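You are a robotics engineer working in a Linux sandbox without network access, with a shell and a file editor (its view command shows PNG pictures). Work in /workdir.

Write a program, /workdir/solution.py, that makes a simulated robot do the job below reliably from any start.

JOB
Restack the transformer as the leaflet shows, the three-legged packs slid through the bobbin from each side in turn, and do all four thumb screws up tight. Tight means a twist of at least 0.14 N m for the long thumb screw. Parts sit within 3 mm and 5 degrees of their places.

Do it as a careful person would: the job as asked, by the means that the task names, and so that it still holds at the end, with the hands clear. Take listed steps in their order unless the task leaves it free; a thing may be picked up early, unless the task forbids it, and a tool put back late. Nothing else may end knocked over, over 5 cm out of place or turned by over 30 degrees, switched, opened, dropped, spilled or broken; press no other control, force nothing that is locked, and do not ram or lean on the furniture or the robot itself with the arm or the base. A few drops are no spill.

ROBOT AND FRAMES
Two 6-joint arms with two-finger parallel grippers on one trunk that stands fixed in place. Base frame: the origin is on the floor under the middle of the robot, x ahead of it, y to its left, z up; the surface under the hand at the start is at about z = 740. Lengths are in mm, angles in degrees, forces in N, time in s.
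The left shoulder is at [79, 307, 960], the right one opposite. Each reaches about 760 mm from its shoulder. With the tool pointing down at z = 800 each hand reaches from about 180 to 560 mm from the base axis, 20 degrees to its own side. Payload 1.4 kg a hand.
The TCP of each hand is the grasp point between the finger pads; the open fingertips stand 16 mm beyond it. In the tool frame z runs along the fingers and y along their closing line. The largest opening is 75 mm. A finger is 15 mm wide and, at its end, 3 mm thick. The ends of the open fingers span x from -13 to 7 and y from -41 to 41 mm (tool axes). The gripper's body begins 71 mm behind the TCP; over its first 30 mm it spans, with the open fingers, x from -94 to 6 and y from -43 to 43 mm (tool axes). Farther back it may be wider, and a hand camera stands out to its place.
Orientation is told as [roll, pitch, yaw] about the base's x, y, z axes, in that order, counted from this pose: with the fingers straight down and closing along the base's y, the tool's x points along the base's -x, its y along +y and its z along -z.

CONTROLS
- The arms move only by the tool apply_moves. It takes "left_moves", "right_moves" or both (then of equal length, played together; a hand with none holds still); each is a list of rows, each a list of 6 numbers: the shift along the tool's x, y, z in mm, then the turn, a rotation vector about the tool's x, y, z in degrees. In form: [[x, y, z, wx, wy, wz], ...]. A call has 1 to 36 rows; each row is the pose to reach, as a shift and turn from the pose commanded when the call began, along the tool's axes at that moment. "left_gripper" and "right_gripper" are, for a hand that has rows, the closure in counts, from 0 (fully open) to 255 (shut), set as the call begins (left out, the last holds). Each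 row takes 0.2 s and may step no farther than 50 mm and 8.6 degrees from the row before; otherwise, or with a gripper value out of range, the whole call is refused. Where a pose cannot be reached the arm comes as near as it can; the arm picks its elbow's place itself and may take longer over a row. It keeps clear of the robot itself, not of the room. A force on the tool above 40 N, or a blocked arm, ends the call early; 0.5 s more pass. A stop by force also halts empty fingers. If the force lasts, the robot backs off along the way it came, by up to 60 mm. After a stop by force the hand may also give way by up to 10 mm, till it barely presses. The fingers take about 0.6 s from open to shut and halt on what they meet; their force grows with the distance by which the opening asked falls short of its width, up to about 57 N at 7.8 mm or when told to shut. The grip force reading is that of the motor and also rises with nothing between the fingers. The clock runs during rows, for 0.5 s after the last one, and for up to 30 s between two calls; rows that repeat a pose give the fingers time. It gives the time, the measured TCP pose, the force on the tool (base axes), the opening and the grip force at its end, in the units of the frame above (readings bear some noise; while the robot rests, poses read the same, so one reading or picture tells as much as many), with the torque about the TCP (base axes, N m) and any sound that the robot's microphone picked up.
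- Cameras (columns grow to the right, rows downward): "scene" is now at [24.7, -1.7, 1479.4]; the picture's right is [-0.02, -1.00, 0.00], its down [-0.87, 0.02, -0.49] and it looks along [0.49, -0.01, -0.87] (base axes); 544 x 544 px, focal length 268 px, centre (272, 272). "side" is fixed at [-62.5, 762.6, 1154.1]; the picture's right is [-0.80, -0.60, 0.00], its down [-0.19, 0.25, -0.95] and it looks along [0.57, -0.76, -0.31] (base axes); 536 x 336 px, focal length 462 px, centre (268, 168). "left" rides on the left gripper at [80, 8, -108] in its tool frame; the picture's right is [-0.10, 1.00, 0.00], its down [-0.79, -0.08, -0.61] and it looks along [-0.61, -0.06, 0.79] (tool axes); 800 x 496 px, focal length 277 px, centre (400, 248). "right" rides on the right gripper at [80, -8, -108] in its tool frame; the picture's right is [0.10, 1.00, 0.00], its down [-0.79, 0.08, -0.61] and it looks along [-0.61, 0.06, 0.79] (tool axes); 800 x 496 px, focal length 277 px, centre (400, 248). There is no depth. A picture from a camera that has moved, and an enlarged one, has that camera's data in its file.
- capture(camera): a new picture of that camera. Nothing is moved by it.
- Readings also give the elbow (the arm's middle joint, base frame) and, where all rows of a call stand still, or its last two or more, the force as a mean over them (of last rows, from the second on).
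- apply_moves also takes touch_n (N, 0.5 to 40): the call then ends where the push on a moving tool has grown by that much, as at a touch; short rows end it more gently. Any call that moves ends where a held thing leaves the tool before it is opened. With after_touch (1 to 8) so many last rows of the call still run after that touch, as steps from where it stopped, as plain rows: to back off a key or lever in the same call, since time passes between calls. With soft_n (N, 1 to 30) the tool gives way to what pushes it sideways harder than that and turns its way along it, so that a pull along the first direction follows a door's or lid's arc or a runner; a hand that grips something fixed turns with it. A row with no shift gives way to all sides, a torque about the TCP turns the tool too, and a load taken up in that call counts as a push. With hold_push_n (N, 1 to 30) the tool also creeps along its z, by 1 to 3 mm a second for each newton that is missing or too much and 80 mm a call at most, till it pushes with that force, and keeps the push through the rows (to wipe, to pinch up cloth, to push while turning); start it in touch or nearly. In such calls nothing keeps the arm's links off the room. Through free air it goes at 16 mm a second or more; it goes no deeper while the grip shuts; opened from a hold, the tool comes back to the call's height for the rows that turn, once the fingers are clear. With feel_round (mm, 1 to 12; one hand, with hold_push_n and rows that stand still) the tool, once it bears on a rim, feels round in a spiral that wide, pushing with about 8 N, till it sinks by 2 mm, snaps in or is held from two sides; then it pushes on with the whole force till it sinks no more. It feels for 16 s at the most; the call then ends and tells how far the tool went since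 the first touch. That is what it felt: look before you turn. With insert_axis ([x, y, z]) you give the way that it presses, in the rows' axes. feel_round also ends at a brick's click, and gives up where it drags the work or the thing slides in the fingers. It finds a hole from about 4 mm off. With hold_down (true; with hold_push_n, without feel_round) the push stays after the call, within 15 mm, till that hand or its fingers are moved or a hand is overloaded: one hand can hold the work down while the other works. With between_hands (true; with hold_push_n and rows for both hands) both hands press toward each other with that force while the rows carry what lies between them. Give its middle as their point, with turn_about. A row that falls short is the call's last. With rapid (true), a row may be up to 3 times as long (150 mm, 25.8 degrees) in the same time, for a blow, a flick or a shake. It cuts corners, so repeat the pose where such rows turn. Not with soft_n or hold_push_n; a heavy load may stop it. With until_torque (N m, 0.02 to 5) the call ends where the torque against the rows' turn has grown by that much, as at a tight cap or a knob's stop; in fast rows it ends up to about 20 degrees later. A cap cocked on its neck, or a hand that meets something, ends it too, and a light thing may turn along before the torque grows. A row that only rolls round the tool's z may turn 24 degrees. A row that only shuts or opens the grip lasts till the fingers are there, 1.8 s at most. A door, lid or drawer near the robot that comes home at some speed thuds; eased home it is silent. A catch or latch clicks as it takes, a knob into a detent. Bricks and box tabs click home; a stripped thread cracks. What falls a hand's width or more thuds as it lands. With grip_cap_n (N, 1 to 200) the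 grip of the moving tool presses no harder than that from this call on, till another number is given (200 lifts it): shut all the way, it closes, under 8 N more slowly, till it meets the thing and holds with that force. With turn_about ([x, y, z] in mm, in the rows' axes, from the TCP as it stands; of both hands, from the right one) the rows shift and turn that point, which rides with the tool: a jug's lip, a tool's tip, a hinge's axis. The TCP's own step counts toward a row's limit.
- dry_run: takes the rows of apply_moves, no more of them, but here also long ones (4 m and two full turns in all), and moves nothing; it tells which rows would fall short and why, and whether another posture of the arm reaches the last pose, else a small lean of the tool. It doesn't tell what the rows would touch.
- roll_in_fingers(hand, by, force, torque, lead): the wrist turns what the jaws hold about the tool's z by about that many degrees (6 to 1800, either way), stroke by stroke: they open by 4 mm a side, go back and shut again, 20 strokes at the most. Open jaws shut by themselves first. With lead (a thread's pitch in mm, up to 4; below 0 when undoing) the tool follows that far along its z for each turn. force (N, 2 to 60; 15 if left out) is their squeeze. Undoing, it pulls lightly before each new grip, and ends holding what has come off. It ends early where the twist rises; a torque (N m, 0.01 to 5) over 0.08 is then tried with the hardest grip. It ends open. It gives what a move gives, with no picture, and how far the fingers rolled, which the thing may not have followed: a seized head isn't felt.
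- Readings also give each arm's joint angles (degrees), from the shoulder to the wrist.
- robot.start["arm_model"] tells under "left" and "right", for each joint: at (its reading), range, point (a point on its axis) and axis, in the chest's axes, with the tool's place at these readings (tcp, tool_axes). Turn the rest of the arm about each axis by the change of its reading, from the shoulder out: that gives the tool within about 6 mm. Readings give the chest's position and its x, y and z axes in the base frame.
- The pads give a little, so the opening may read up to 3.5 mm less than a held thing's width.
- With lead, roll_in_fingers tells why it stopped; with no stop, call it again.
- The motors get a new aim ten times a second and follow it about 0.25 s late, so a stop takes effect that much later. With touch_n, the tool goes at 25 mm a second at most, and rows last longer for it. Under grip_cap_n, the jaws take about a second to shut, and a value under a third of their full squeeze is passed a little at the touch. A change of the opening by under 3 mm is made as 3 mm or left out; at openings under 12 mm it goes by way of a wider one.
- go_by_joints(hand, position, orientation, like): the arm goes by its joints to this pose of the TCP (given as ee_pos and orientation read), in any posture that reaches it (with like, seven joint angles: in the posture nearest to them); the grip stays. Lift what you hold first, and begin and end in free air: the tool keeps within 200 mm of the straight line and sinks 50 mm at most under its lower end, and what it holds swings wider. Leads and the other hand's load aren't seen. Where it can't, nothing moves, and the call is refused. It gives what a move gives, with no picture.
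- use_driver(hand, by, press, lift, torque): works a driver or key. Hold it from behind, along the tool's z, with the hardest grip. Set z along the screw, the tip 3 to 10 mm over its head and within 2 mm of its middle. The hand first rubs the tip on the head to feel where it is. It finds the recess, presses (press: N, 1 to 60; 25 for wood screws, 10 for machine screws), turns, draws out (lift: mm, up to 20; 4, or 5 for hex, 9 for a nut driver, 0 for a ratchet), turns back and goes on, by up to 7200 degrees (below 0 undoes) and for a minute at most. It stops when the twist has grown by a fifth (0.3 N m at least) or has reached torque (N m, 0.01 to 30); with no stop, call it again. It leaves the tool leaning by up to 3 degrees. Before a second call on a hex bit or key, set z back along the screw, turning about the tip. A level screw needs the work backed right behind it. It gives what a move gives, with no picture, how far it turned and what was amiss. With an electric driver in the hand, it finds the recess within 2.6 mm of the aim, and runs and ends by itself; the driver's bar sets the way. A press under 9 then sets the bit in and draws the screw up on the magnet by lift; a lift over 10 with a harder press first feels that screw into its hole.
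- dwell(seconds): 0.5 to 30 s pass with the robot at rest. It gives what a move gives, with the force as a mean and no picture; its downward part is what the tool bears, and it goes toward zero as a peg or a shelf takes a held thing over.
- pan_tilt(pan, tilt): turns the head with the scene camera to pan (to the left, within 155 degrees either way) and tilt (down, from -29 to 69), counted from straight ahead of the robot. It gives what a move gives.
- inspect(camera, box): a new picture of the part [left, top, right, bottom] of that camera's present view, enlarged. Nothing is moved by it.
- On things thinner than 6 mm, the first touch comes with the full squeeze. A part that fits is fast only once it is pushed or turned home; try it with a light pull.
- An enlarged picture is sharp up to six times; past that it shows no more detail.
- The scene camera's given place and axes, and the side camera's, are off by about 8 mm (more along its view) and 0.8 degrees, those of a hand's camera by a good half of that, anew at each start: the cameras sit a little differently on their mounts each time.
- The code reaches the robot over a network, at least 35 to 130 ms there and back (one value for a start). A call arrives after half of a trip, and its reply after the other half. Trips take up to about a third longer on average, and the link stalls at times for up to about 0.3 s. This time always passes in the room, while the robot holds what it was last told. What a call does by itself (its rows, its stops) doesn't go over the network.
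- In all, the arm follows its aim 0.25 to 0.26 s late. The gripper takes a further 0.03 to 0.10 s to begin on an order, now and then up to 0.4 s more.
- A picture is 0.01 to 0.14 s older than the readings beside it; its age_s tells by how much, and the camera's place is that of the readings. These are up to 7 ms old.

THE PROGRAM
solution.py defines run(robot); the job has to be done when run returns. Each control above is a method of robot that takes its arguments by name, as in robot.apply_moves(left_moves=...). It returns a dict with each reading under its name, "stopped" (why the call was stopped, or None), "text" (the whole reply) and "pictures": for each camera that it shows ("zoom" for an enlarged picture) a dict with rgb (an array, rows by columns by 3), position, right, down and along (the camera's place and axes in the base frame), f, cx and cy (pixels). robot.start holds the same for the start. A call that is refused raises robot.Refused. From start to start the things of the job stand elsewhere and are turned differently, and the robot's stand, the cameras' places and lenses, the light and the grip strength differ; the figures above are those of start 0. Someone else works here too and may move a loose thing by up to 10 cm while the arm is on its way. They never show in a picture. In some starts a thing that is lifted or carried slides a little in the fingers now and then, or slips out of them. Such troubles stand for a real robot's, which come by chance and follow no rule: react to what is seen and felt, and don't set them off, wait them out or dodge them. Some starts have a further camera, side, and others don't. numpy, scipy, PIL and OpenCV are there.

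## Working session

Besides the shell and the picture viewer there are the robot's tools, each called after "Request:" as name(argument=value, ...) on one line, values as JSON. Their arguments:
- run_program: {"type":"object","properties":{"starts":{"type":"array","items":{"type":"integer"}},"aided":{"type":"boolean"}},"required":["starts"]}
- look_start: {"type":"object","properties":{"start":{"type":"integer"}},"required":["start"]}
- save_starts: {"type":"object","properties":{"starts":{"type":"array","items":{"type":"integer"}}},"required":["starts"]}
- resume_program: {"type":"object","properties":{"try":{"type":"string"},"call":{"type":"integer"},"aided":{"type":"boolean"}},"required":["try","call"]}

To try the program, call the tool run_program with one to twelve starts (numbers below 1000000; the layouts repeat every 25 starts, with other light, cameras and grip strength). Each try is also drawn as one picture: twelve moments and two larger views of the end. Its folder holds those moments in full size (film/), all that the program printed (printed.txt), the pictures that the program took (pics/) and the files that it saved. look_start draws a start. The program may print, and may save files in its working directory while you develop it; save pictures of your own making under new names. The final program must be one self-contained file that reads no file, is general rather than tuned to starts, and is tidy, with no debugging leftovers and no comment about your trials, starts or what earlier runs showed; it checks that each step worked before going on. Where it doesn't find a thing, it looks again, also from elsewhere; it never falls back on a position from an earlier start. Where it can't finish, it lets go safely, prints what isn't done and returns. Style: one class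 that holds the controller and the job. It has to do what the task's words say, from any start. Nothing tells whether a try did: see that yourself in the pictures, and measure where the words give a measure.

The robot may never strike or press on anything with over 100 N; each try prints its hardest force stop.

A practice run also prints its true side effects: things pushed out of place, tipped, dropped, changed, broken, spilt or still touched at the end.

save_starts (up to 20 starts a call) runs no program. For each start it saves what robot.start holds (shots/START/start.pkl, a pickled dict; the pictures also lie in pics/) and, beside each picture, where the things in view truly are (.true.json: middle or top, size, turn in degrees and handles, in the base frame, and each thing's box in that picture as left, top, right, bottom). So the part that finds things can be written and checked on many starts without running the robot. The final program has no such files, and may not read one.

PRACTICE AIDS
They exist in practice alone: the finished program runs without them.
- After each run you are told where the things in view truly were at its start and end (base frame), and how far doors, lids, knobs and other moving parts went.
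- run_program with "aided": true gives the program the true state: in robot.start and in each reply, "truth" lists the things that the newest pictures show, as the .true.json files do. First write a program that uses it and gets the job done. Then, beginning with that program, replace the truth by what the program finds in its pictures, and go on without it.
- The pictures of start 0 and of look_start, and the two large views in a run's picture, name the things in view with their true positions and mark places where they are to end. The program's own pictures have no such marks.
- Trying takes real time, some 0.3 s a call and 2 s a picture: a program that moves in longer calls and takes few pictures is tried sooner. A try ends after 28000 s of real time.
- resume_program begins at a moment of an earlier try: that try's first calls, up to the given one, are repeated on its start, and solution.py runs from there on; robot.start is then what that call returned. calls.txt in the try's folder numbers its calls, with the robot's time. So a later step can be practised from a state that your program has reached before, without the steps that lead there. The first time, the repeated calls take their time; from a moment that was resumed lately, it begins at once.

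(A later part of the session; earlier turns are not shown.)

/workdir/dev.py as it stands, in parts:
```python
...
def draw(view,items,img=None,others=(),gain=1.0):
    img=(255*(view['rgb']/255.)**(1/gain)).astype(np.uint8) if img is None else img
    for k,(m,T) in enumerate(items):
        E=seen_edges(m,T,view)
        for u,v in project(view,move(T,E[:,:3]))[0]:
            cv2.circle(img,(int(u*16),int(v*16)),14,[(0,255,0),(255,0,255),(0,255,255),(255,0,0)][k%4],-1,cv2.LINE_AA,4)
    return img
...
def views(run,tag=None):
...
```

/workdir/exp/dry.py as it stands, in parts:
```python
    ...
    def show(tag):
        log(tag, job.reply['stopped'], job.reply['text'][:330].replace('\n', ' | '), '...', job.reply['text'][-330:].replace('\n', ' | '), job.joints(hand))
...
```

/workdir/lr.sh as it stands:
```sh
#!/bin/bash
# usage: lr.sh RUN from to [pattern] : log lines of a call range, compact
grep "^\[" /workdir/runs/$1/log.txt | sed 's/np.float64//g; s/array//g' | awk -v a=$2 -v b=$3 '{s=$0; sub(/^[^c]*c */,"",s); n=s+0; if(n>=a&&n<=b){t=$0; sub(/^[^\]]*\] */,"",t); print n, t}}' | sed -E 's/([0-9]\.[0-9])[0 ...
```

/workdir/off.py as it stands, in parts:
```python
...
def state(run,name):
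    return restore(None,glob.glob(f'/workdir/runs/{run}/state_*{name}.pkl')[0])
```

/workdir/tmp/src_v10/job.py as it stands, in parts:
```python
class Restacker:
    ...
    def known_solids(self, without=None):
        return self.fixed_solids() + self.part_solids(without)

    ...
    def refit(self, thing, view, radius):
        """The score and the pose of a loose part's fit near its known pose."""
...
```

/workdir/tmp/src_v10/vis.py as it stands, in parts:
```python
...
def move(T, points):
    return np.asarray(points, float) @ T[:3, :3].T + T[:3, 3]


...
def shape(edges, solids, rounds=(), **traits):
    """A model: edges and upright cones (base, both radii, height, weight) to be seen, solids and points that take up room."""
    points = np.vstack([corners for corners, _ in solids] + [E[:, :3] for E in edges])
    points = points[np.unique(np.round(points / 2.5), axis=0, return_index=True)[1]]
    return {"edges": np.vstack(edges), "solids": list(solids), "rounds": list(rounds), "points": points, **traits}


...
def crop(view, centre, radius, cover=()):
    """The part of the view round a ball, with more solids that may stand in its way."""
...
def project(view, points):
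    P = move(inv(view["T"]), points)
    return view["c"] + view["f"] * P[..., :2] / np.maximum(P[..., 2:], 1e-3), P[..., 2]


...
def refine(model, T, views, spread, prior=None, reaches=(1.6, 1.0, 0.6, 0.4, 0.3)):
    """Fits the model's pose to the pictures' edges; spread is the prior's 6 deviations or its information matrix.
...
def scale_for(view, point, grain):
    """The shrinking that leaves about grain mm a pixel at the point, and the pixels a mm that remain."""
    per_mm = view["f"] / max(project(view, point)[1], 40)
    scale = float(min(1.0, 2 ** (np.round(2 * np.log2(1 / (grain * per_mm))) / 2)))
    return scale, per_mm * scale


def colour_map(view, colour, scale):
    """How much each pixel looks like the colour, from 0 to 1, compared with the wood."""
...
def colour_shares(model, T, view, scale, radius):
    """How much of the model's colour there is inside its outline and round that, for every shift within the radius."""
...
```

```bash
cd /workdir && cut -c1-200 runs/045_start121/log.txt | tail -n +30 | grep -v 'refit [st]' | head -120
```

```text
[ 141 c  33 t  68 cpu  26] right sight 0.8 [-0.3   2.48  0.64 -0.23 -0.29 -0.33] [ 49.  23. 122.  -1. 109. -85.]
[ 147 c  35 t  71 cpu  27] right sight 0.77 [ 1.77  3.01  2.9  -0.07  0.16  0.23] [ 54.  62.  57.  49. 130. -38.]
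[ 159 c  37 t  77 cpu  28] right sight 0.79 [-1.82 -1.21  0.11  0.58  0.69 -0.02] [20. 63. 40. 74. 83. 83.]
[ 168 c  39 t  80 cpu  29] right sight 0.77 [ 0.51 -1.73 -2.8  -0.06  0.16 -0.44] [ 16.  31. 116.  -4.  74.  85.]
[ 173 c  40 t  85 cpu  29] CHECKPOINT p1
[ 173 c  40 t  85 cpu  29]   options 0 [2.2]
[ 173 c  40 t  85 cpu  29] STEP bobbin left 2.2 [104.38 113.08   5.14  -0.52  -0.38  86.66] [-23.  56.  70.  16.  76. -14.] [-28.  59.  58.  43. 125.  56.]
[ 184 c  43 t  91 cpu  30]   board 0.35 382 [ 0.4   0.55 -0.91  0.05  0.23  0.12]
[ 184 c  43 t  91 cpu  30]   refit bobbin 0.07 279 [-0.53 -0.27 -0.34  1.25  0.32 -2.29]
[ 187 c  43 t  91 cpu  31]   anew 0.07 [ 30.27  11.06 -11.09  72.38  65.36 -65.6 ]
[ 208 c  49 t 101 cpu  34]   foot 0.78 453 [ 0.18 -0.04  0.04 -0.   -0.    0.01]
[ 213 c  49 t 101 cpu  36]   refit bracket 0.73 185 [-0.02 -0.19 -0.17  0.51  0.45  0.21]
[ 213 c  49 t 101 cpu  36]   refit bracket 0.7 184 [ 0.05  0.12 -0.09  0.23  1.16  0.08]
[ 215 c  49 t 101 cpu  37]   found bobbin 0.79 [88.68 22.61  5.15 -0.52 -0.26 86.16] 0 -1 1
[ 225 c  49 t 101 cpu  41]   options 0 [2.5]
[ 225 c  49 t 101 cpu  41] STEP bobbin left 2.5 [88.68 22.61  5.15 -0.52 -0.26 86.16] [-34.  59.  69.   8.  67. -19.] [-25.  56.  67.  33. 132.  55.]
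[ 239 c  52 t 114 cpu  41]   board 0.63 534 [ 0.21 -1.25  0.   -0.02  0.21  0.09]
[ 239 c  52 t 114 cpu  42]   refit bobbin 0.49 285 [ 1.03 -0.03 -0.79  0.67  1.19  1.01]
[ 240 c  52 t 114 cpu  43]   anew 0.5 [ 1.35 -0.14 -0.94  0.64  1.25  1.21]
[ 245 c  54 t 118 cpu  43]   board 0.63 639 [ 0.3   1.38 -0.86  0.04  0.05  0.09]
[ 246 c  54 t 118 cpu  44]   refit bobbin 0.27 275 [ 0.35  0.11 -0.08 -0.21 -0.32  0.06]
[ 259 c  60 t 126 cpu  45]   foot 0.78 453 [ 0.19 -0.03  0.04 -0.   -0.    0.01]
[ 262 c  60 t 126 cpu  47]   refit bracket 0.72 185 [ 0.06 -0.01 -0.07 -0.06 -0.02 -0.08]
[ 262 c  60 t 126 cpu  47]   refit bracket 0.68 184 [-0.14 -0.09 -0.08  0.23 -0.01  0.34]
[ 266 c  60 t 126 cpu  48]   found bobbin 0.79 [88.68 22.62  5.16 -0.55 -0.26 86.16] 1 -1 1
[ 270 c  60 t 126 cpu  51]   options 0 [4.5]
[ 270 c  60 t 126 cpu  51] STEP bobbin left 2.5 [88.68 22.62  5.16 -0.55 -0.26 86.16] [-34.  59.  69.   8.  67. -19.] [-25.  56.  67.  33. 132.  55.]
[ 282 c  63 t 139 cpu  52]   board 0.64 557 [ 0.93  0.22 -0.25 -0.02  0.2   0.28]
[ 282 c  63 t 139 cpu  52]   refit bobbin 0.48 285 [ 1.49 -0.14 -1.03  0.67  1.27  1.34]
[ 284 c  63 t 139 cpu  53]   anew 0.48 [ 1.52 -0.15 -1.04  0.67  1.28  1.35]
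[ 291 c  66 t 145 cpu  54]   board 0.63 628 [-0.85 -0.91 -1.04  0.09  0.06 -0.04]
[ 291 c  66 t 145 cpu  54]   refit bobbin 0.28 275 [ 1.01 -0.06 -0.42 -0.37 -0.34 -0.61]
[ 309 c  72 t 154 cpu  57]   foot 0.78 453 [ 0.18 -0.03  0.04 -0.   -0.    0.02]
[ 311 c  72 t 154 cpu  58]   refit bracket 0.72 185 [ 0.03 -0.03 -0.08 -0.04 -0.03 -0.01]
[ 311 c  72 t 154 cpu  58]   refit bracket 0.72 184 [ 0.14  0.12 -0.1  -0.34 -0.3  -0.14]
[ 312 c  72 t 154 cpu  59]   found bobbin 0.79 [88.7  22.62  5.15 -0.54 -0.31 86.16] 2 -1 1
[ 317 c  72 t 154 cpu  63]   options 0 [6.5]
[ 317 c  72 t 154 cpu  63]   options 1 [6.5, 7.9]
[ 317 c  72 t 154 cpu  63] STEP bobbin left 2.5 [88.7  22.62  5.15 -0.54 -0.31 86.16] [-34.  59.  69.   8.  67. -19.] [-25.  56.  67.  33. 132.  55.]
[ 332 c  75 t 167 cpu  64]   board 0.65 609 [ 0.93 -0.61  0.34 -0.22  0.13 -0.12]
[ 333 c  75 t 167 cpu  65]   refit bobbin 0.49 280 [ 1.27  0.2  -0.88  0.76  1.2   1.59]
[ 334 c  75 t 167 cpu  66]   anew 0.47 [ 1.27  0.21 -0.87  0.75  1.22  1.61]
[ 340 c  77 t 171 cpu  66]   board 0.64 629 [-0.48 -0.53 -1.09  0.15  0.13  0.06]
[ 341 c  77 t 171 cpu  66]   refit bobbin 0.28 273 [ 0.08  0.31  0.08 -0.34 -0.08 -0.6 ]
[ 358 c  83 t 180 cpu  68]   foot 0.78 453 [ 0.18 -0.03  0.04 -0.   -0.    0.02]
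[ 362 c  83 t 180 cpu  70]   refit bracket 0.73 185 [ 0.02 -0.07 -0.06  0.04  0.03  0.02]
[ 362 c  83 t 180 cpu  70]   refit bracket 0.7 184 [ 0.01  0.   -0.03  0.09  0.3  -0.13]
[ 365 c  83 t 180 cpu  71]   found bobbin 0.79 [88.7  22.62  5.15 -0.53 -0.29 86.14] 3 -1 1
[ 372 c  83 t 180 cpu  76]   options 0 [8.5]
[ 373 c  83 t 180 cpu  76]   options 1 [8.5, 9.9]
[ 373 c  83 t 180 cpu  76] STEP bobbin left 2.5 [88.7  22.62  5.15 -0.53 -0.29 86.14] [-34.  59.  69.   8.  67. -19.] [-25.  56.  67.  33. 132.  55.]
[ 388 c  86 t 195 cpu  77]   board 0.64 573 [ 0.56 -0.23 -0.69  0.01  0.23  0.15]
[ 388 c  86 t 195 cpu  77]   refit bobbin 0.44 280 [ 1.49 -0.13 -1.    0.63  1.3   1.43]
[ 389 c  86 t 195 cpu  78]   anew 0.45 [ 1.53 -0.14 -1.02  0.63  1.31  1.45]
[ 397 c  88 t 198 cpu  80]   found bobbin 0.56 [90.75 22.22  5.13 -0.01 -0.43 87.11] 4 -1 1
[ 407 c  92 t 205 cpu  81]   foot 0.78 453 [ 0.18 -0.03  0.04 -0.   -0.    0.02]
[ 410 c  92 t 205 cpu  82]   refit bracket 0.72 185 [ 0.    0.08  0.01 -0.01  0.07 -0.04]
[ 410 c  92 t 205 cpu  83]   refit bracket 0.68 184 [ 0.09  0.04 -0.08  0.01 -0.22  0.19]
[ 413 c  92 t 205 cpu  84]   found bobbin 0.79 [88.7  22.62  5.14 -0.51 -0.29 86.17] 4 -1 1
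[ 418 c  92 t 205 cpu  88]   options 0 [10.5]
[ 419 c  92 t 205 cpu  89]   options 1 [10.5, 11.9]
[ 419 c  92 t 205 cpu  89] STEP bobbin left 2.5 [88.7  22.62  5.14 -0.51 -0.29 86.17] [-34.  59.  69.   8.  67. -19.] [-25.  56.  67.  33. 132.  55.]
[ 433 c  95 t 220 cpu  90]   board 0.64 591 [ 0.98  0.07  0.19 -0.07  0.17  0.23]
[ 434 c  95 t 220 cpu  90]   refit bobbin 0.41 280 [ 1.19 -0.06 -0.84  0.71  1.19  1.24]
[ 436 c  95 t 220 cpu  91]   anew 0.54 [ 1.47 -0.14 -0.98  0.66  1.26  1.37]
[ 441 c  97 t 224 cpu  92]   board 0.63 636 [-0.48 -0.24 -1.06  0.1   0.08  0.03]
[ 441 c  97 t 224 cpu  92]   refit bobbin 0.27 275 [ 0.35  0.14 -0.05 -0.21 -0.33 -0.58]
[ 457 c 103 t 234 cpu  95]   foot 0.78 453 [ 0.18 -0.03  0.04 -0.   -0.    0.02]
[ 459 c 103 t 234 cpu  96]   refit bracket 0.73 185 [ 0.05 -0.06 -0.05 -0.1  -0.14 -0.01]
[ 460 c 103 t 234 cpu  96]   refit bracket 0.7 185 [ 0.05 -0.15 -0.11  0.64 -0.02  0.41]
[ 461 c 103 t 234 cpu  97]   found bobbin 0.78 [88.69 22.62  5.14 -0.51 -0.28 86.19] 5 -1 1
[ 483 c 107 t 248 cpu 103]   found bobbin 0.89 [89.65 19.7   5.49  1.14 -1.05 86.23] 5 -1 1
[ 483 c 107 t 248 cpu 103]   options 0 [12.6]
[ 485 c 107 t 248 cpu 104]   options 1 [12.6, 14.0]
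[ 492 c 107 t 248 cpu 108]   options 2 [12.6, 14.0, 17.8]
[ 492 c 107 t 248 cpu 108]   options 3 [12.6, 14.0, 17.8, 14.0, 17.8]
[ 492 c 107 t 248 cpu 108] STEP bobbin left 2.6 [89.65 19.7   5.49  1.14 -1.05 86.23] [-34.  60.  67.  10.  65. -19.] [-25.  56.  68.  32. 133.  55.]
[ 505 c 111 t 264 cpu 109]   board 0.49 568 [ 2.46  2.11 -1.69 -0.05 -0.19  0.03]
[ 506 c 111 t 264 cpu 109]   refit bobbin 0.45 286 [-1.73  0.17  0.22 -0.92  1.15  1.38]
[ 507 c 111 t 264 cpu 110]   anew 0.5 [-1.6   0.16  0.15 -0.98  1.15  1.43]
[ 512 c 113 t 268 cpu 111]   board 0.51 610 [-2.18 -3.13  0.51  0.01  0.28  0.08]
[ 513 c 113 t 268 cpu 111]   refit bobbin 0.24 273 [-0.82  3.26 -0.02  0.11 -0.58 -0.6 ]
[ 526 c 119 t 277 cpu 113]   foot 0.78 453 [ 0.18 -0.03  0.04 -0.   -0.    0.02]
[ 529 c 119 t 277 cpu 115]   refit bracket 0.73 185 [ 0.03 -0.11 -0.12  0.24  0.21  0.1 ]
[ 529 c 119 t 277 cpu 115]   refit bracket 0.69 184 [ 0.25  0.23 -0.13 -0.67 -0.01 -0.64]
[ 531 c 119 t 277 cpu 116]   found bobbin 0.78 [88.68 22.61  5.16 -0.56 -0.27 86.16] 6 -1 1
[ 552 c 123 t 292 cpu 121]   found bobbin 0.91 [89.39 21.68  5.03  0.09 -0.18 86.27] 6 -1 1
[ 557 c 125 t 294 cpu 122]   found bobbin 0.79 [90.87 19.53  5.14 -0.3   0.43 86.12] 6 -1 1
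[ 579 c 131 t 311 cpu 124]   refit bracket 0.79 183 [-5.    3.79 -0.59 -0.   -8.62  0.77]
[ 604 c 140 t 331 cpu 127]   refit bracket 0.85 177 [-2.07 -0.2  -1.64  3.62 -8.8   0.93]
[ 613 c 143 t 339 cpu 128]   refit bracket 0.66 193 [ 3.97 -6.75  0.5   0.39  0.9  -2.79]
[ 621 c 146 t 348 cpu 129]   refit bracket 0.75 184 [-4.87  3.22 -0.71  1.73  7.14  3.05]
[ 643 c 152 t 365 cpu 133]   found bobbin 0.58 [ 87.3   13.27  -0.27  69.25  69.21 -70.04] 6 -1 1
[ 643 c 152 t 365 cpu 133] TROUBLE a bobbin is nowhere to be seen [] 
[ 653 c 157 t 372 cpu 133]   foot 0.78 453 [ 0.18 -0.03  0.04 -0.   -0.    0.01]
[ 655 c 157 t 372 cpu 135]   refit bracket 0.71 184 [ 0.52  3.12 -0.04 -1.36  0.82  2.65]
[ 655 c 157 t 372 cpu 135]   refit bracket 0.62 185 [ 6.12 -3.77  0.    0.79  0.53  1.97]
[ 657 c 157 t 372 cpu 136]   found bobbin 0.78 [88.71 22.63  5.14 -0.5  -0.31 86.17] 0 -1 1
[ 662 c 157 t 372 cpu 140]   found thumb screw 0.52 [231.4  -19.21 -25.   -63.12  75.01  61.26] 0 -1 1
[ 663 c 157 t 372 cpu 140]   options 0 [2.5]
[ 663 c 157 t 372 cpu 140] STEP bobbin left 2.5 [88.71 22.63  5.14 -0.5  -0.31 86.17] [-34.  59.  69.   8.  67. -19.] [-25.  56.  67.  33. 132.  55.]
[ 674 c 160 t 386 cpu 141]   board 0.61 636 [ 1.7   1.74 -0.02 -0.04  0.15  0.32]
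[ 675 c 160 t 386 cpu 141]   refit bobbin 0.48 285 [ 1.63 -0.17 -1.07  0.65  1.3   1.36]
[ 676 c 160 t 386 cpu 142]   anew 0.45 [ 1.67 -0.18 -1.1   0.65  1.31  1.37]
[ 682 c 162 t 390 cpu 143]   board 0.59 706 [-1.21 -2.35 -0.94  0.08  0.07 -0.03]
[ 682 c 162 t 390 cpu 143]   refit bobbin 0.28 276 [-0.03  0.25  0.11 -0.37 -0.25 -0.84]
[ 698 c 168 t 399 cpu 146]   foot 0.78 453 [ 0.18 -0.05  0.04 -0.   -0.    0.01]
[ 700 c 168 t 399 cpu 147]   refit bracket 0.71 184 [ 0.03 -0.04 -0.02 -0.28  0.1  -0.15]
[ 701 c 168 t 399 cpu 148]   refit bracket 0.67 185 [ 0.22 -1.51 -0.33 -5.27  1.44 -4.69]
[ 703 c 168 t 399 cpu 149]   found bobbin 0.78 [88.69 22.59  5.14 -0.5  -0.27 86.12] 1 -1 1
[ 708 c 168 t 399 cpu 153]   options 0 [4.5]
[ 708 c 168 t 399 cpu 153] STEP bobbin left 2.5 [88.69 22.59  5.14 -0.5  -0.27 86.12] [-34.  59.  69.   8.  67. -19.] [-25.  56.  67.  33. 132.  55.]
[ 721 c 171 t 414 cpu 154]   board 0.65 608 [ 1.41  0.21  0.48 -0.07  0.17  0.3 ]
[ 721 c 171 t 414 cpu 154]   refit bobbin 0.46 280 [ 1.42 -0.19 -0.94  0.61  1.2   1.32]
[ 723 c 171 t 414 cpu 155]   anew 0.46 [ 1.34 -0.17 -0.89  0.6   1.14  1.33]
[ 727 c 173 t 418 cpu 156]   board 0.63 631 [-1.13 -0.7  -1.15  0.1   0.01 -0.  ]
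[ 727 c 173 t 418 cpu 156]   refit bobbin 0.28 275 [ 0.53  0.06 -0.12 -0.42 -0.29 -0.29]
[ 739 c 179 t 426 cpu 158]   foot 0.78 453 [ 0.18 -0.03  0.04 -0.   -0.    0.02]
[ 743 c 179 t 426 cpu 160]   refit bracket 0.69 185 [-0.01  0.01 -0.05 -0.36  0.4  -0.45]
[ 743 c 179 t 426 cpu 160]   refit bracket 0.71 184 [ 0.13  0.26 -0.15 -1.09  0.28 -0.74]
```

```bash
cd /workdir && export OMP_NUM_THREADS=1 OPENBLAS_NUM_THREADS=1; cat off.py; grep -n "def colour_map" -A42 src/vis.py; grep -n "def colour_shares" -A26 src/vis.py; cat > t88.py <<'EOF'
exec(open('/workdir/off.py').read())
def log(*a): pass
run='045_start'+sys.argv[1]; calls=[int(c) for c in sys.argv[3:]]; kind=KINDS[int(sys.argv[2])]
job=state(run,'p1'); ims=[]
for v in views(run):
    if v['call'] in calls and v['tag']=='look':
        job.things=[dict(t,kind=KINDS[t['kind']]) for t in v['things']]
        th=min([t for t in job.things if not t['placed'] and t['kind'] is kind],key=lambda t:np.linalg.norm(project(v,move(t['T'],t['kind']['points']).mean(0))[0]-np.array(v['rgb'].shape[1::-1])/2))
        part=crop(v,th['T'][:3,3],87,job.known_solids(th)); sc=scale_for(v,th['T'][:3,3],0.6)[0]
        f0=refine(kind,th['T'],[part],(4,4,2,5,5,8))
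        print(v['call'],f0['match'],f0['count'],np.ravel(colour_shares(kind,f0['T'],part,sc,0)), job.refit(th,v,6)[0])
        ims+=[draw(v,[(kind,f0['T'])],gain=1.2),(colour_map(v,kind['colour'],1.0)*255).astype(np.uint8)]
show(ims,2)
EOF
python3 t88.py 121 0 52 54
```

```text
# offline helper: loads the built program's definitions and a saved state
import os,sys
os.chdir('/workdir/tmp')
exec(open('/workdir/dev.py').read())
for _f in ('job','job2','job3'):
    pass
exec(compile(''.join(open(f'/workdir/src/{f}.py').read() for f in ('job','job2','job3','devtail') if os.path.exists(f'/workdir/src/{f}.py')),'jobs','exec'))
_LOG=sys.stdout
def keep(*a,**k): pass
def trace(*a,**k): pass
def state(run,name):
    return restore(None,glob.glob(f'/workdir/runs/{run}/state_*{name}.pkl')[0])
347:def colour_map(view, colour, scale):
348-    """How much each pixel looks like the colour, from 0 to 1, compared with the wood."""
349-    if (colour, scale) not in view["cache"]:
350-        small = cv2.GaussianBlur(cv2.resize(view["rgb"], None, fx=scale, fy=scale, interpolation=cv2.INTER_AREA), (0, 0), 0.8)
351-        red, blue, light = np.moveaxis(tints(small) - view["cast"], -1, 0)
352-        plain = np.clip((0.17 - red + blue) / 0.1, 0, 1)
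353-        grey, dark = (blue - red - 0.08) / 0.16, (-light - 0.45) / 0.45
354-        maps = {"blue": (blue - red - 0.5) / 0.25, "brass": (-blue - 0.12) / 0.15 * np.clip((0.28 - red) / 0.1, 0, 1),
355-                "coil": (red - blue - 0.35) / 0.2, "steel": np.maximum(grey, dark * plain) * (blue - red < 0.75)}
356-        view["cache"][colour, scale] = np.clip(maps[colour], 0, 1).astype(np.float32)
357-    return view["cache"][colour, scale]
358-
359-
360-def colour_shares(model, T, view, scale, radius):
361-    """How much of the model's colour there is inside its outline and round that, for every shift within the radius."""
362-    corners = move(T, model["painted"])
363-    free = 1 - outline_mask(view, [item for item in view["cover"] if item[0][:, 2].max() > corners[..., 2].mean()], scale)
364-    inside = outline_mask(view, [(c, None) for c in corners], scale)
365-    border = cv2.dilate(inside, np.ones((9, 9), np.uint8)) - cv2.dilate(inside, np.ones((3, 3), np.uint8))
366-    shares = []
367-    for mask in (inside, border):
368-        uv = np.argwhere(mask * free)[:, ::-1]
369-        uv = uv[::len(uv) // 60 + 1]
370-        shares.append(shifted_sum([colour_map(view, model["colour"], scale)], [0] * len(uv), uv, np.full(len(uv), 1 / (len(uv) + 3)), radius))
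371-    return shares
372-
373-
374-def search(model, guesses, view, radius, level=False, grain=0.6, keep=3):
375-    """Slides each guessed pose over the picture, by up to radius mm; gives the best poses."""
376-    scale, per_mm = scale_for(view, guesses[0][:3, 3], grain)
377-    maps, r = coarse_maps(view, scale), int(radius * per_mm) + 1
378-    grid = np.arange(-r, r + 1) / r
379-    cost = 0.04 * (grid[:, None] ** 2 + grid[None, :] ** 2)
380-    found = []
381-    for T in guesses:
382-        E = seen_edges(model, T, view)
383-        if len(E) < 12:
384-            continue
385-        E = E[::len(E) // 200 + 1]
386-        _, uv, normal, _ = edge_geometry(view, T, E)
387-        which = np.round(np.arctan2(normal[:, 1], normal[:, 0]) * 8 / np.pi).astype(int) % 8
388-        score = shifted_sum(maps, which, (uv + 0.5) * scale - 0.5, E[:, 12] / (E[:, 12].sum() + 10), r) - cost
389-        if level and "colour" in model:
360:def colour_shares(model, T, view, scale, radius):
361-    """How much of the model's colour there is inside its outline and round that, for every shift within the radius."""
362-    corners = move(T, model["painted"])
363-    free = 1 - outline_mask(view, [item for item in view["cover"] if item[0][:, 2].max() > corners[..., 2].mean()], scale)
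364-    inside = outline_mask(view, [(c, None) for c in corners], scale)
365-    border = cv2.dilate(inside, np.ones((9, 9), np.uint8)) - cv2.dilate(inside, np.ones((3, 3), np.uint8))
366-    shares = []
367-    for mask in (inside, border):
368-        uv = np.argwhere(mask * free)[:, ::-1]
369-        uv = uv[::len(uv) // 60 + 1]
370-        shares.append(shifted_sum([colour_map(view, model["colour"], scale)], [0] * len(uv), uv, np.full(len(uv), 1 / (len(uv) + 3)), radius))
371-    return shares
372-
373-
374-def search(model, guesses, view, radius, level=False, grain=0.6, keep=3):
375-    """Slides each guessed pose over the picture, by up to radius mm; gives the best poses."""
376-    scale, per_mm = scale_for(view, guesses[0][:3, 3], grain)
377-    maps, r = coarse_maps(view, scale), int(radius * per_mm) + 1
378-    grid = np.arange(-r, r + 1) / r
379-    cost = 0.04 * (grid[:, None] ** 2 + grid[None, :] ** 2)
380-    found = []
381-    for T in guesses:
382-        E = seen_edges(model, T, view)
383-        if len(E) < 12:
384-            continue
385-        E = E[::len(E) // 200 + 1]
386-        _, uv, normal, _ = edge_geometry(view, T, E)
52 0.559862249711077 285 [0.25 0.  ] 0.5059641
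54 0.4694717011626726 276 [0.12 0.07] 0.2651643
```

View /workdir/tmp/a.png

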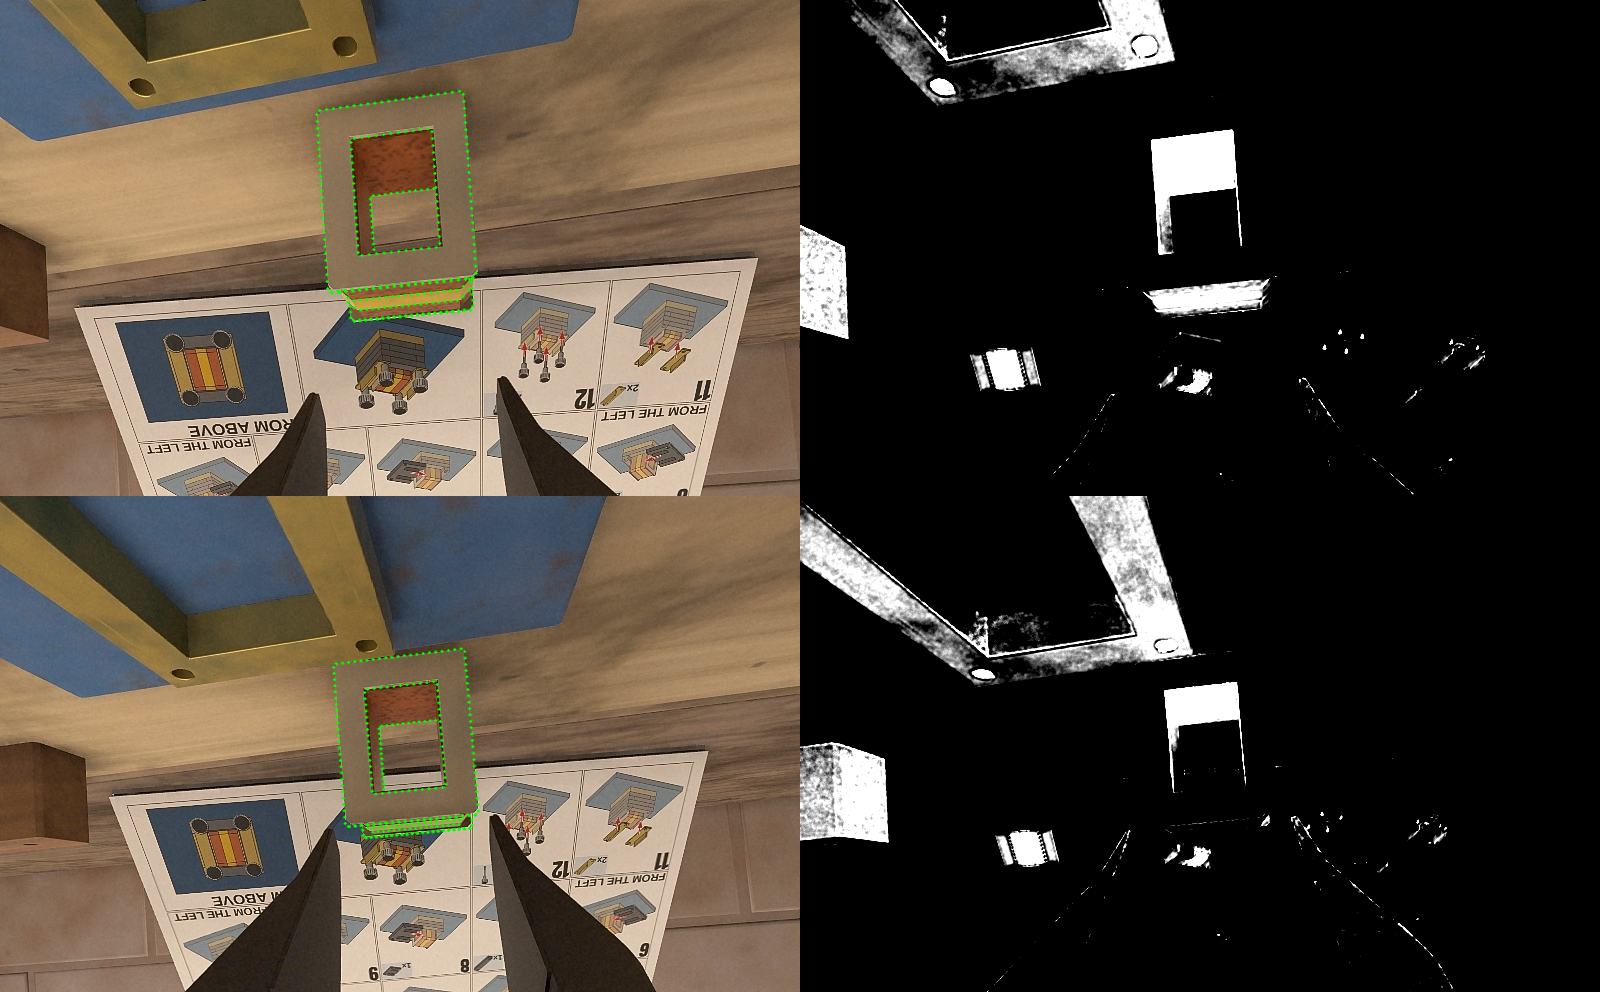

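```bash
cd /workdir && echo 108; ./lr.sh 045_start108 68 92; echo 119; ./lr.sh 045_start119 96 116; echo 123; ./lr.sh 045_start123 225 249; echo 106;  ./lr.sh 045_start106 212 233; ./lr.sh 045_start106 310 330;  echo 110; ./lr.sh 045_start110 196 217
```

```text
108
69 board 0.7 527 [-0.6 -0.6 -0.4 0.0 0.0 -0.0]
69 refit straight pack 0.8 136 [-0. -0.2 -0.3 0.0 -0.0 0.0]
71 at pick [-1.1 0.8 -0.5 0.2 0.1 -0.1]
72 gripped 65.2 50.8
74 grip 0.7 120 [0.1 -0.0 -0.2 0.1 -0.0 -0.2]
76 work left 0.7 254 [0.0 -0.3 -0.8 0.0 0.0 -0.1]
76 grip 0.5 120 [-0.0 0. 0.1 0.0 0. -0.0]
78 work left 0.7 197 [0.2 -0.2 0.0 -0.0 -0.1 -0.0]
78 grip 0.5 120 [-0.0 0.0 0.0 -0.0 -0. -0.0]
78 at [-0.0 0.2 0.1 -0.0 -0.1 0.0] [0.0 0.2 0.2] []
83 work left 0.6 190 [-1.0 -1.3 -0.0 -0.0 -0.0 -0.1]
83 grip 0.5 120 [-0.0 0.0 0.1 -0. 0. -0.0]
83 at [1.6 2.4 0.5 0.1 -0.0 0.1] [1.6 2.5 0.6] []
87 work left 0.6 223 [-0.1 0.4 0.2 -0.2 0.0 0.1]
87 grip 0.5 120 [0.0 -0.0 -0.0 -0.0 0. 0.0]
87 at [0.1 -1.2 -0.7 -0.0 0.1 -0.1] [0.1 1.3 0.8] []
90 work left 0.6 227 [0.8 0.2 -0.3 0.0 0.0 0.0]
90 grip 0.5 120 [0.0 0.0 -0.0 0. -0. -0.0]
90 at [-1.3 -0.1 0.6 -0.1 -0.0 -0.1] [1.3 0.2 0.6] []
90 at [-1.3 -0.1 0.6 -0.1 -0.0 -0.1] [1.3 0.2 0.6] []
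90 TROUBLE a straight pack doesn't come to its place [] 
119
96 work left 0.6 284 [0.0 0.3 -0.0 0.0 -0.0 0.0]
96 grip 0.5 124 [0.0 0. -0.0 0.0 -0.0 -0.0]
96 at [-0.7 0.8 0.2 0.0 -0.1 -0.0] [0.7 0.8 0.2] []
99 work left 0.7 262 [-0.4 -1.1 0.5 0. -0.0 -0.0]
99 grip 0.5 124 [-0.0 0.0 -0.0 0.0 -0.0 -0.0]
99 at [0.9 0.4 -0.6 -0.2 -0.1 0.1] [0.9 0.5 0.7] []
102 work left 0.7 258 [-0.1 -0.0 -0.0 -0.0 0. 0. ]
102 grip 0.6 124 [-0.1 -0.0 0.1 0.0 -0.0 -0.0]
102 at [-0.0 -0.6 -0.7 -0.2 -0.0 -0. ] [0.0 0.6 0.7] []
102 at [-0.0 -0.6 -0.7 -0.2 -0.0 -0. ] [0.0 0.6 0.7] []
106 work left 0.7 306 [1.7 0.6 1.4 -0.0 -0.0 -0.0]
106 TRUTH []
106 placed straight pack 0.6 127 [-2.8 -0.8 0.0]
108 at pick [-0.8 -0.5 -0.4 -0.1 0.2 -0.1]
109 gripped 65.0 52.3
111 work left 0.6 265 [-1.6 -0.6 -1.9 0.1 0.0 0.0]
115 at [1.3 -1.2 0.9 -0.0 -0.3 0.2 ] [1.3 1.3 1.0] []
115 TROUBLE a straight pack doesn't come to its place [] 
123
225 work left 0.7 217 [1.3 -0.3 1.2 -0.0 -0.1 -0. ]
225 TRUTH []
225 placed three-legged pack 0.5 183 [-0.3 -0.6 0.1]
225 CHECKPOINT p6
225 options 0 [2.3, 4.2]
225 STEP straight pack left 2.3 [10.2 255.4 -11.1 0. 0. 0.0] [2. 57. 67. 61. 114. 92.] [-25. 60. 53. 58. 112. 62.]
228 board 0.5 696 [-3.3 -0.2 -1.8 0.3 0.2 0.0]
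228 refit straight pack 0.9 136 [-0.0 -0.0 0.0 -0.4 -0.0 0.0]
228 refit three-legged pack 0.9 242 [0.0 -3.1 0.0 -0.5 0.0 -0.0]
228 refit thumb screw 0.6 130 [-1.2 -5.0 -0.4 -1.9 0.8 1.4]
230 board 0.6 754 [-0.0 0.3 -0.4 -0.0 0.0 -0.0]
230 refit straight pack 0.9 136 [-0. -0.2 -0.0 -0.5 -0.0 0.1]
231 at pick [-0.4 1.0 0.0 -0.0 0.1 0.0]
232 gripped 65.0 56.9
234 grip 0.7 121 [-0.0 -0.0 -0.4 0.1 -0.2 -0.1]
236 work left 0.6 196 [-0.6 0.6 -2.0 -0.0 0.0 0.1]
236 grip 0.4 121 [0.0 -0.0 0.0 -0.0 -0. 0.0]
238 work left 0.7 182 [-0.0 -1.2 0.2 0.0 0.0 -0.0]
238 grip 0.5 121 [0.0 0. -0.1 -0.0 -0.0 0.0]
238 at [0.3 0.5 -0.3 0.1 -0.2 0.1 ] [0.3 0.6 0.4] []
241 work left 0.7 183 [0.1 -0.3 -0.0 -0.0 -0.0 -0.0]
241 grip 0.5 122 [0.0 0.0 -0.0 -0. 0. 0.0]
241 at [0.4 -0.2 0.9 -0. 0.0 0.1] [0.4 0.2 0.9] []
243 work left 0.7 179 [-0.9 -0.7 0.1 -0.0 0.0 -0.1]
243 grip 0.4 121 [-0.0 0.0 0.0 -0.0 0. 0.0]
243 at [1.0 0.8 -0.4 -0.0 -0.1 -0.1] [1.0 0.8 0.5 ] []
248 work left 0.6 186 [0.9 0.6 0.0 -0. -0.0 0.1]
248 grip 0.5 122 [0.1 0.0 -0.1 -0.0 -0. -0. ]
248 at [-2.6 -0.5 0.2 0.0 0.3 -0.0] [2.6 0.5 0.4] []
248 at [-2.6 -0.5 0.2 0.0 0.3 -0.0] [2.6 0.5 0.4] []
248 TROUBLE a straight pack doesn't come to its place [] 
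106
213 grip 0.8 120 [-0.0 -0.0 -1.9 -0.2 -0.1 -0.0]
215 work left 0.6 188 [-0.5 -0.2 -0.3 -0.4 -0.2 -0.2 ]
215 grip 0.5 120 [-0.0 0.0 0.1 -0.0 0. -0.0]
217 work left 0.5 176 [0.9 0.5 -0.1 0.0 -0.0 0.2]
217 grip 0.4 120 [-0.0 0.0 0.0 0. -0. -0.0]
217 at [-0.1 -0.9 -0.3 0.0 0.0 -0.2] [0.1 1.0 0.3] []
222 work left 0.5 173 [-0.7 -0.2 -0.0 -0.0 -0.1 -0.0]
222 grip 0.4 112 [-0.0 0.0 0.0 -0.0 -0. 0.0]
222 at [1.0 -1.4 0.6 -0.2 -0.0 -0.0] [1.0 1.5 0.6] []
227 work left 0.5 177 [0.0 0.0 -0.1 -0. -0.0 0.0]
227 grip 0.4 115 [-0.2 0.0 0.1 -0.0 -0. 0.0]
227 at [-0.0 -1.2 -0.4 -0.2 0.0 -0.1] [0.0 1.3 0.4] []
232 work left 0.5 177 [0.1 -0.1 0.1 -0.0 -0.1 -0.0]
232 grip 0.4 120 [0.0 0.0 0.0 0.0 -0. -0.0]
232 at [-1.6 0.1 -0.3 -0.1 0.4 0.0] [1.6 0.1 0.5] []
232 at [-1.6 0.1 -0.3 -0.1 0.4 0.0] [1.6 0.1 0.5] []
232 TROUBLE a straight pack doesn't come to its place [] 
310 at pick [-0.8 -0.3 -0.5 -0.2 0.1 0.0]
311 gripped 65.0 52.9
313 grip 0.6 124 [1.0 0.0 -1.2 -0.1 0.2 0.0]
315 work right 0.6 178 [-0.6 1.3 -0.5 -0.0 0.0 0.0]
315 grip 0.5 124 [0.0 0.0 0.1 0.0 0.0 -0.0]
317 work right 0.6 180 [-0. 0.0 -0.2 -0.0 0.0 -0.0]
317 grip 0.5 124 [-0.0 0.0 -0.1 -0.0 0.0 0.0]
317 at [0.6 -0.2 -0.3 -0.2 -0.0 -0.1] [0.6 0.3 0.3] []
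322 work right 0.6 174 [-0.0 0.3 0.1 0.0 -0.0 0.0]
322 grip 0.6 124 [-0.0 -0. 0.0 0.0 0.0 -0.0]
322 at [0.6 -1.9 0.7 -0.2 0.1 -0.0] [0.6 1.9 0.7] []
326 work right 0.6 177 [-1.0 0.9 -0.0 0.0 0. 0.1]
326 grip 0.5 124 [-0.1 -0. 0.2 0.0 0.0 -0.0]
326 at [0.9 -0.9 -0.3 -0.0 -0.0 -0.0] [0.9 0.9 0.3] []
329 work right 0.6 178 [1.1 -1.1 0.1 0.0 -0.0 -0.2]
329 grip 0.5 124 [-0.0 0.0 0.1 -0. 0.0 0.0]
329 at [-1.5 1. -0.4 -0.0 -0. 0.1] [1.5 1.0 0.4] []
329 at [-1.5 1. -0.4 -0.0 -0. 0.1] [1.5 1.0 0.4] []
329 TROUBLE a straight pack doesn't come to its place [] 
110
196 at pick [-0.2 0.4 0.3 0.0 0.1 0. ]
197 gripped 65.0 51.1
199 grip 0.7 120 [-0.8 -0.0 -1.0 -0.1 -0.0 0.0]
201 work left 0.6 190 [-0.5 -0.1 -0.3 -0.2 -0.0 -0.0]
201 grip 0.5 120 [-0.0 0.0 0.1 0.0 0.0 -0.0]
203 work left 0.6 181 [0.1 0.4 0.2 0.0 0.0 0.0]
203 grip 0.5 120 [-0.0 0.0 0.0 -0.0 0.0 -0.0]
203 at [-0.3 -0.9 -0.7 -0.0 -0.0 -0.1] [0.3 1.0 0.7] []
206 work left 0.6 180 [0.0 -0.0 -0.1 0.0 0.0 0.0]
206 grip 0.4 120 [-0.0 -0.0 -0.0 -0.0 0.0 0.1 ]
206 at [-0.5 0.7 -0.2 0.1 -0.2 -0.1] [0.5 0.8 0.3 ] []
211 work left 0.6 180 [-0.0 0.0 0.0 0. 0.0 -0.0]
211 grip 0.5 120 [-0.0 0.0 0.0 -0.0 0.0 0.0]
211 at [-2.2 1.4 -0.1 0.3 -0.0 0.1] [2.2 1.5 0.1] []
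216 work left 0.6 183 [0.1 0.1 0.1 0.0 -0.0 0.0]
216 grip 0.5 110 [0.0 -0.0 0.0 0.0 0.0 -0.0]
216 at [2.1 -2.2 1.7 -0.1 -0.1 -0.0] [2.1 2.2 1.8] []
216 at [2.1 -2.2 1.7 -0.1 -0.1 -0.0] [2.1 2.2 1.8] []
216 TROUBLE a straight pack doesn't come to its place [] 
```

```bash
cd /workdir && ./lr.sh 045_start112 140 420 'STEP|ASIDE|TROUBLE|placed|grip|found| at |CHECK' 
```

```text
144 grip 0.4 245 [-0.0 0.0 0.0 0.0 -0.1 0.0]
144 at [-1.6 -0.9 -0.6 0.0 -0.0 -0.0] [1.6 0.9 0.6] []
146 grip 0.4 245 [-0.0 0. 0.0 0.0 -0.0 0.0]
146 at [-0.4 -0.2 0.5 -0.0 -0.1 -0.1] [0.4 0.3 0.5] []
148 grip 0.4 245 [-0.0 0.0 0.0 0.0 0.0 -0.0]
148 at [0.5 -0.8 1.1 -0.1 0.0 0.0] [0.5 0.8 1.1] []
149 at [0.2 0.8 0.1 -0.0 -0.1 0.1] [0.2 0.9 0.1] []
150 at [0.6 -0.5 0.6 -0.0 -0.1 0.1] [0.6 0.5 0.7] []
151 at [0.5 0.8 0.0 -0.0 0.0 -0.2] [0.6 0.9 0.0] []
152 grip 0.5 185 [-0.0 -0.0 0.1 -0.0 0.2 0.0]
154 grip 0.4 182 [-0.0 0. 0.1 0.0 0.1 0.0]
154 at [-0.1 -0.6 0.0 -0.0 -0. -0.0] [0.2 0.6 0.0] []
157 placed three-legged pack 0.4 185 [0.0 -1.6 0.0]
157 CHECKPOINT p4
157 STEP straight pack right 1.0 [10.2 -255.3 -11.1 0. 0. -0.0] [13. 33. 109. 34. 79. -77.] [43. 50. 72. 49. 81. -48.]
163 at pick [-0.3 -0.8 -0.2 -0.2 -0.0 -0.0]
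164 gripped 65.0 54.6
166 grip 0.6 120 [-0.5 -0.0 0.4 0.2 -0.0 0.1]
167 STOP stopped in row 8 (right hand): the held thing left the tool; the commanded pose is now the measured one clock: 277.9 | le
167 TROUBLE the right arm was stopped: stopped in row 8 (right hand): the held thing left the tool; the commanded pose is now the 
178 found straight pack 0.6 [14.9 -169.3 -11.1 0. 0. 175.1] 0 -1 1
178 found straight pack 0.6 [186.7 120.4 -23.2 0. 0. 92.3] 0 -1 0
178 found straight pack 0.5 [195.6 -17.7 -23.2 0. 0. 93.0] 0 -1 0
178 found straight pack 0.5 [180.1 223.7 -23.3 0. 0. 94.7] 0 -1 0
178 STEP straight pack right 1.1 [14.9 -169.3 -11.1 0. 0. 175.1] [25. 39. 99. 36. 79. -60.] [42. 51. 72. 50. 81. -48.]
184 at pick [-1.0 0.9 0.1 0.3 0.1 -0.0]
185 gripped 0.0 39.3
188 found straight pack 0.6 [17.7 -173.6 -11.1 0. 0. 177.2] 1 -1 1
188 STEP straight pack left 2.8 [-94.9 255.6 -11.1 0. 0. 0.0] [-6. 15. 138. 25. 100. 84.] [-41. 48. 76. 49. 98. 49.]
198 at pick [0.0 0.8 0.0 0.1 0.1 0.1]
199 gripped 65.4 54.2
201 grip 0.6 121 [-1.1 -0.0 -0.6 -0.1 0.0 0.6]
203 grip 0.5 97 [0.1 0.0 0.0 -0.0 -0.0 -0. ]
206 grip 0.4 53 [0.5 -0.3 -1.4 0.3 0.0 -0.2]
206 at [-2.4 2.2 -1.0 0.3 0.6 -0.0] [2.4 2.2 1.3] []
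209 grip 0.4 51 [-0.0 0.0 0.0 0.0 0. -0.0]
209 at [-0.3 -1.3 0.0 -0. 0.0 0.0] [0.3 1.3 0.1] []
213 grip 0.4 50 [-0.0 -0.0 -0.0 0.0 -0. -0.0]
213 at [0.2 0.5 0.1 0.0 -0.0 0.0] [0.2 0.5 0.1] []
213 at [0.2 0.5 0.1 0.0 -0.0 0.0] [0.2 0.5 0.1] []
217 placed straight pack 0.4 65 [0.1 -2.4 -0.5]
221 at pick [-2.6 2. -3.0 -0.2 0.6 0.2]
222 gripped 65.4 54.2
231 at [-0.5 -0.0 -0.5 0.0 0.1 -0.0] [0.5 0.1 0.6] []
235 placed straight pack 0.2 55 [2.0 2.1 -0.2]
235 TROUBLE a straight pack doesn't lie in its place [] 
243 STEP straight pack right 3.1 [-4.4 -23.5 11.7 0. 0. -0.6] [42. 50. 74. 48. 81. -47.] [42. 51. 72. 50. 81. -48.]
249 at pick [-1.0 1.0 0.1 0.3 0.2 0.0]
250 gripped 42.2 54.2
253 found straight pack 0.7 [42.2 -48.1 -4.3 7.3 -0.1 91.7] 0 -0.2 1
253 found straight pack 0.5 [196.1 -32.6 -22.4 0. 0. 92.9] 0 -1 0
253 found straight pack 0.5 [193.9 -8.8 -23.4 0. 0. 95.2] 0 -0.9 0
253 found straight pack 0.5 [186.9 104.6 -23.7 0. 0. 91.3 ] 0 -1 0
253 STEP straight pack right 1.4 [14.9 -169.3 -11.1 0. 0. 175.0] [19. 34. 109. 24. 65. -65.] [38. 41. 91. 30. 68. -50.]
259 at pick [-0.5 -0.0 -0.0 -0.0 0.2 0.0]
260 gripped 0.0 41.7
263 found straight pack 0.6 [20.3 -176.4 -11.1 0. 0. -2.7] 2 -1 1
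263 STEP straight pack right 2.6 [-95.0 -255.3 -11.1 0. 0. -0.1] [7. 17. 138. 25. 90. 97.] [44. 57. 61. 60. 87. -46.]
270 at pick [-0.4 -0.4 -0.3 -0.2 0.1 -0.1]
271 gripped 65.0 54.1
273 grip 0.7 121 [0.3 -0. -0.3 -0.1 0.2 0.0]
275 grip 0.4 120 [0.1 -0.0 0.1 -0.0 -0.0 0.0]
277 grip 0.4 120 [0.0 -0.0 -0.0 -0.0 -0.0 0.0]
277 at [1.0 1.0 0.8 -0.0 -0.1 0.1] [1.0 1.0 0.9] []
279 grip 0.3 120 [-0.1 -0.0 0.0 0.0 -0.0 0.0]
279 at [-0.0 0.0 0.5 0.1 0.2 0.1] [0.0 0.1 0.6] []
279 at [-0.0 0.0 0.5 0.1 0.2 0.1] [0.0 0.1 0.6] []
283 placed straight pack 0.3 131 [0.0 0.4 0.8]
283 CHECKPOINT p5
283 STEP three-legged pack left 0.9 [10.6 168.8 -11.4 0. 0. 0.4] [-21. 37. 103. 38. 92. 69.] [-41. 50. 74. 54. 92. 49.]
291 at pick [-0.4 -0.5 0.3 -0.1 -0.1 -0.1]
292 gripped 65.4 53.7
294 grip 0.6 245 [-0.4 -0.1 0.2 0.2 0.5 0.0]
296 grip 0.4 246 [-0.1 -0.0 0.3 0. -0.2 -0.0]
299 grip 0.4 246 [-0.0 -0.0 0.0 0.0 -0.0 0.0]
299 at [-1.2 0.5 -0.3 -0.2 0.1 0.0] [1.2 0.5 0.4] []
304 grip 0.4 246 [0. 0.0 0.0 -0.0 -0.1 -0.0]
304 at [-0.8 -0.7 -0.1 -0.4 0.1 -0.1 ] [0.8 0.7 0.3] []
306 grip 0.4 243 [-0.0 0.0 0.0 -0.0 -0.0 -0.0]
306 at [-1.0 3.0 -0.2 0.4 0.0 0.3] [1.1 3.2 0.4] []
311 grip 0.5 246 [0.0 -0.0 0.0 0. -0.1 0.0]
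311 at [-0.9 1.5 -1.8 0.2 0.2 -0.0] [0.9 1.6 2.0] []
316 grip 0.4 246 [0. 0.0 -0.0 -0.0 -0.2 -0.0]
316 at [-1.9 2.2 -2.3 0.3 0.5 0.1] [2.0 2.3 2.7] []
319 grip 0.5 246 [-0.0 -0. -0.0 -0.0 -0.1 0.0]
319 at [-0.3 1.2 -0.0 -0.1 0.0 -0.0] [0.3 1.3 0.1] []
321 grip 0.5 239 [-0.0 0.0 0.0 0.0 -0.1 -0.0]
321 at [-1.2 0.8 -0.2 0.1 -0.1 0.1] [1.2 0.9 0.3] []
322 at [-1.8 -0.2 -1.0 -0.0 0.1 0.2] [1.9 0.3 1.1] []
323 at [-1.1 1.0 -0.8 0.2 0.1 0.0] [1.1 1.0 0.9] []
324 at [-1.7 0.3 -1.1 -0.2 0.4 0.0] [1.7 0.3 1.4] []
325 grip 0.5 164 [-0.0 -0.0 0.1 0.0 -0.0 -0.0]
330 grip 0.5 153 [0.0 -0.0 0.1 0.0 0.0 0. ]
330 at [-1.2 1.2 -1.5 0.2 0.4 0.0] [1.2 1.2 1.8] []
335 grip 0.5 157 [-0. 0.0 -0.0 0.0 -0.0 0.0]
335 at [-1.1 2.5 -1.3 -0.1 -0.0 0.0] [1.1 2.5 1.3] []
335 at [-1.1 2.5 -0.4 -0.1 -0.0 0.0] [1.1 2.5 0.4] []
335 TROUBLE a three-legged pack doesn't go all the way in [] 
339 grip 0.5 245 [0.0 0.0 -0.6 -0.0 1.9 -0.0]
341 grip 0.4 246 [0.1 -0.0 0.1 -0. -0.0 0.1]
353 STEP three-legged pack left 1.4 [-94.9 165.9 -11.1 0. 0. -0.0] [-29. 22. 130. 27. 92. 61.] [-41. 50. 74. 54. 92. 49.]
361 at pick [0.6 0.4 -0.0 0.0 -0.0 0.3]
362 gripped 65.4 54.1
364 grip 0.6 245 [1.0 -0.0 -1.1 0.2 0.4 0.0]
366 grip 0.4 246 [-0.0 -0.0 0.2 -0.0 -0.2 -0.1 ]
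369 grip 0.4 247 [-0.0 -0.0 0.1 -0. -0. 0. ]
369 at [-0.9 -0.2 -0.8 -0.0 -0.1 0.0] [0.9 0.2 0.9] []
374 grip 0.4 246 [0.0 -0.0 -0.0 -0.0 -0.0 0.0]
374 at [-1.9 1.8 -1.9 0.2 0.2 -0.1] [1.9 1.8 2.2] []
379 grip 0.4 246 [0.0 -0.0 0.0 0. -0.0 0. ]
379 at [-2.6 2.2 -2.3 0. 0.5 0.1] [2.6 2.3 2.5] []
384 grip 0.5 246 [-0.0 -0.0 -0.0 0.0 -0.1 0.0]
384 at [-3.4 2.0 -2.6 -0.0 0.6 0.1 ] [3.5 2.0 2.9] []
386 grip 0.4 242 [-0.0 0.0 -0. -0.0 -0.1 -0.0]
386 at [-1.5 3.5 -1.4 0.7 0.0 -0.0] [1.5 3.6 1.7] []
391 grip 0.5 246 [0.0 -0.0 0. -0. -0.1 0.0]
391 at [-1.6 2.1 -1.4 -0.1 0.4 0.1] [1.6 2.2 1.7 ] []
396 grip 0.4 246 [-0.0 -0.0 0.0 -0.0 -0.0 0.0]
396 at [-2.7 0.5 -1.5 -0.0 0.2 -0.2] [2.8 0.7 1.7] []
401 grip 0.4 246 [0. 0.0 -0.0 0.0 -0.1 -0.0]
401 at [-2.3 0.1 -1.9 -0.2 0.4 0.0] [2.4 0.1 2.2] []
403 grip 0.4 239 [-0.0 0. 0.0 0.0 -0.1 -0.0]
403 at [-1.2 1.4 0.4 0.4 -0.0 0.1] [1.3 1.5 0.6] []
404 at [-1.9 2. -1.8 0.4 0.2 0.2] [1.9 2.1 2.1] []
405 at [-1.9 1.2 -1.2 0.0 0.2 0.1] [2.0 1.3 1.3] []
406 at [-1.6 2.5 -2.2 0.3 0.1 -0.0] [1.6 2.5 2.3] []
407 grip 0.5 170 [0.0 0.0 -0.0 0. -0.0 -0.0]
412 grip 0.5 160 [-0.0 -0.0 0.1 0.0 -0.0 -0.0]
412 at [-1.0 3.7 -1.1 0.4 -0.1 -0.1] [1.1 3.8 1.3] []
417 grip 0.4 157 [0.0 0.0 -0.0 0.0 -0. 0.0]
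417 at [-1.1 2.6 -1.1 0.6 0.2 -0.0] [1.1 2.6 1.5 ] []
417 at [-1.1 2.6 -0.2 0.6 0.2 -0.0] [1.1 2.6 0.6 ] []
417 TROUBLE a three-legged pack doesn't go all the way in [] 
```

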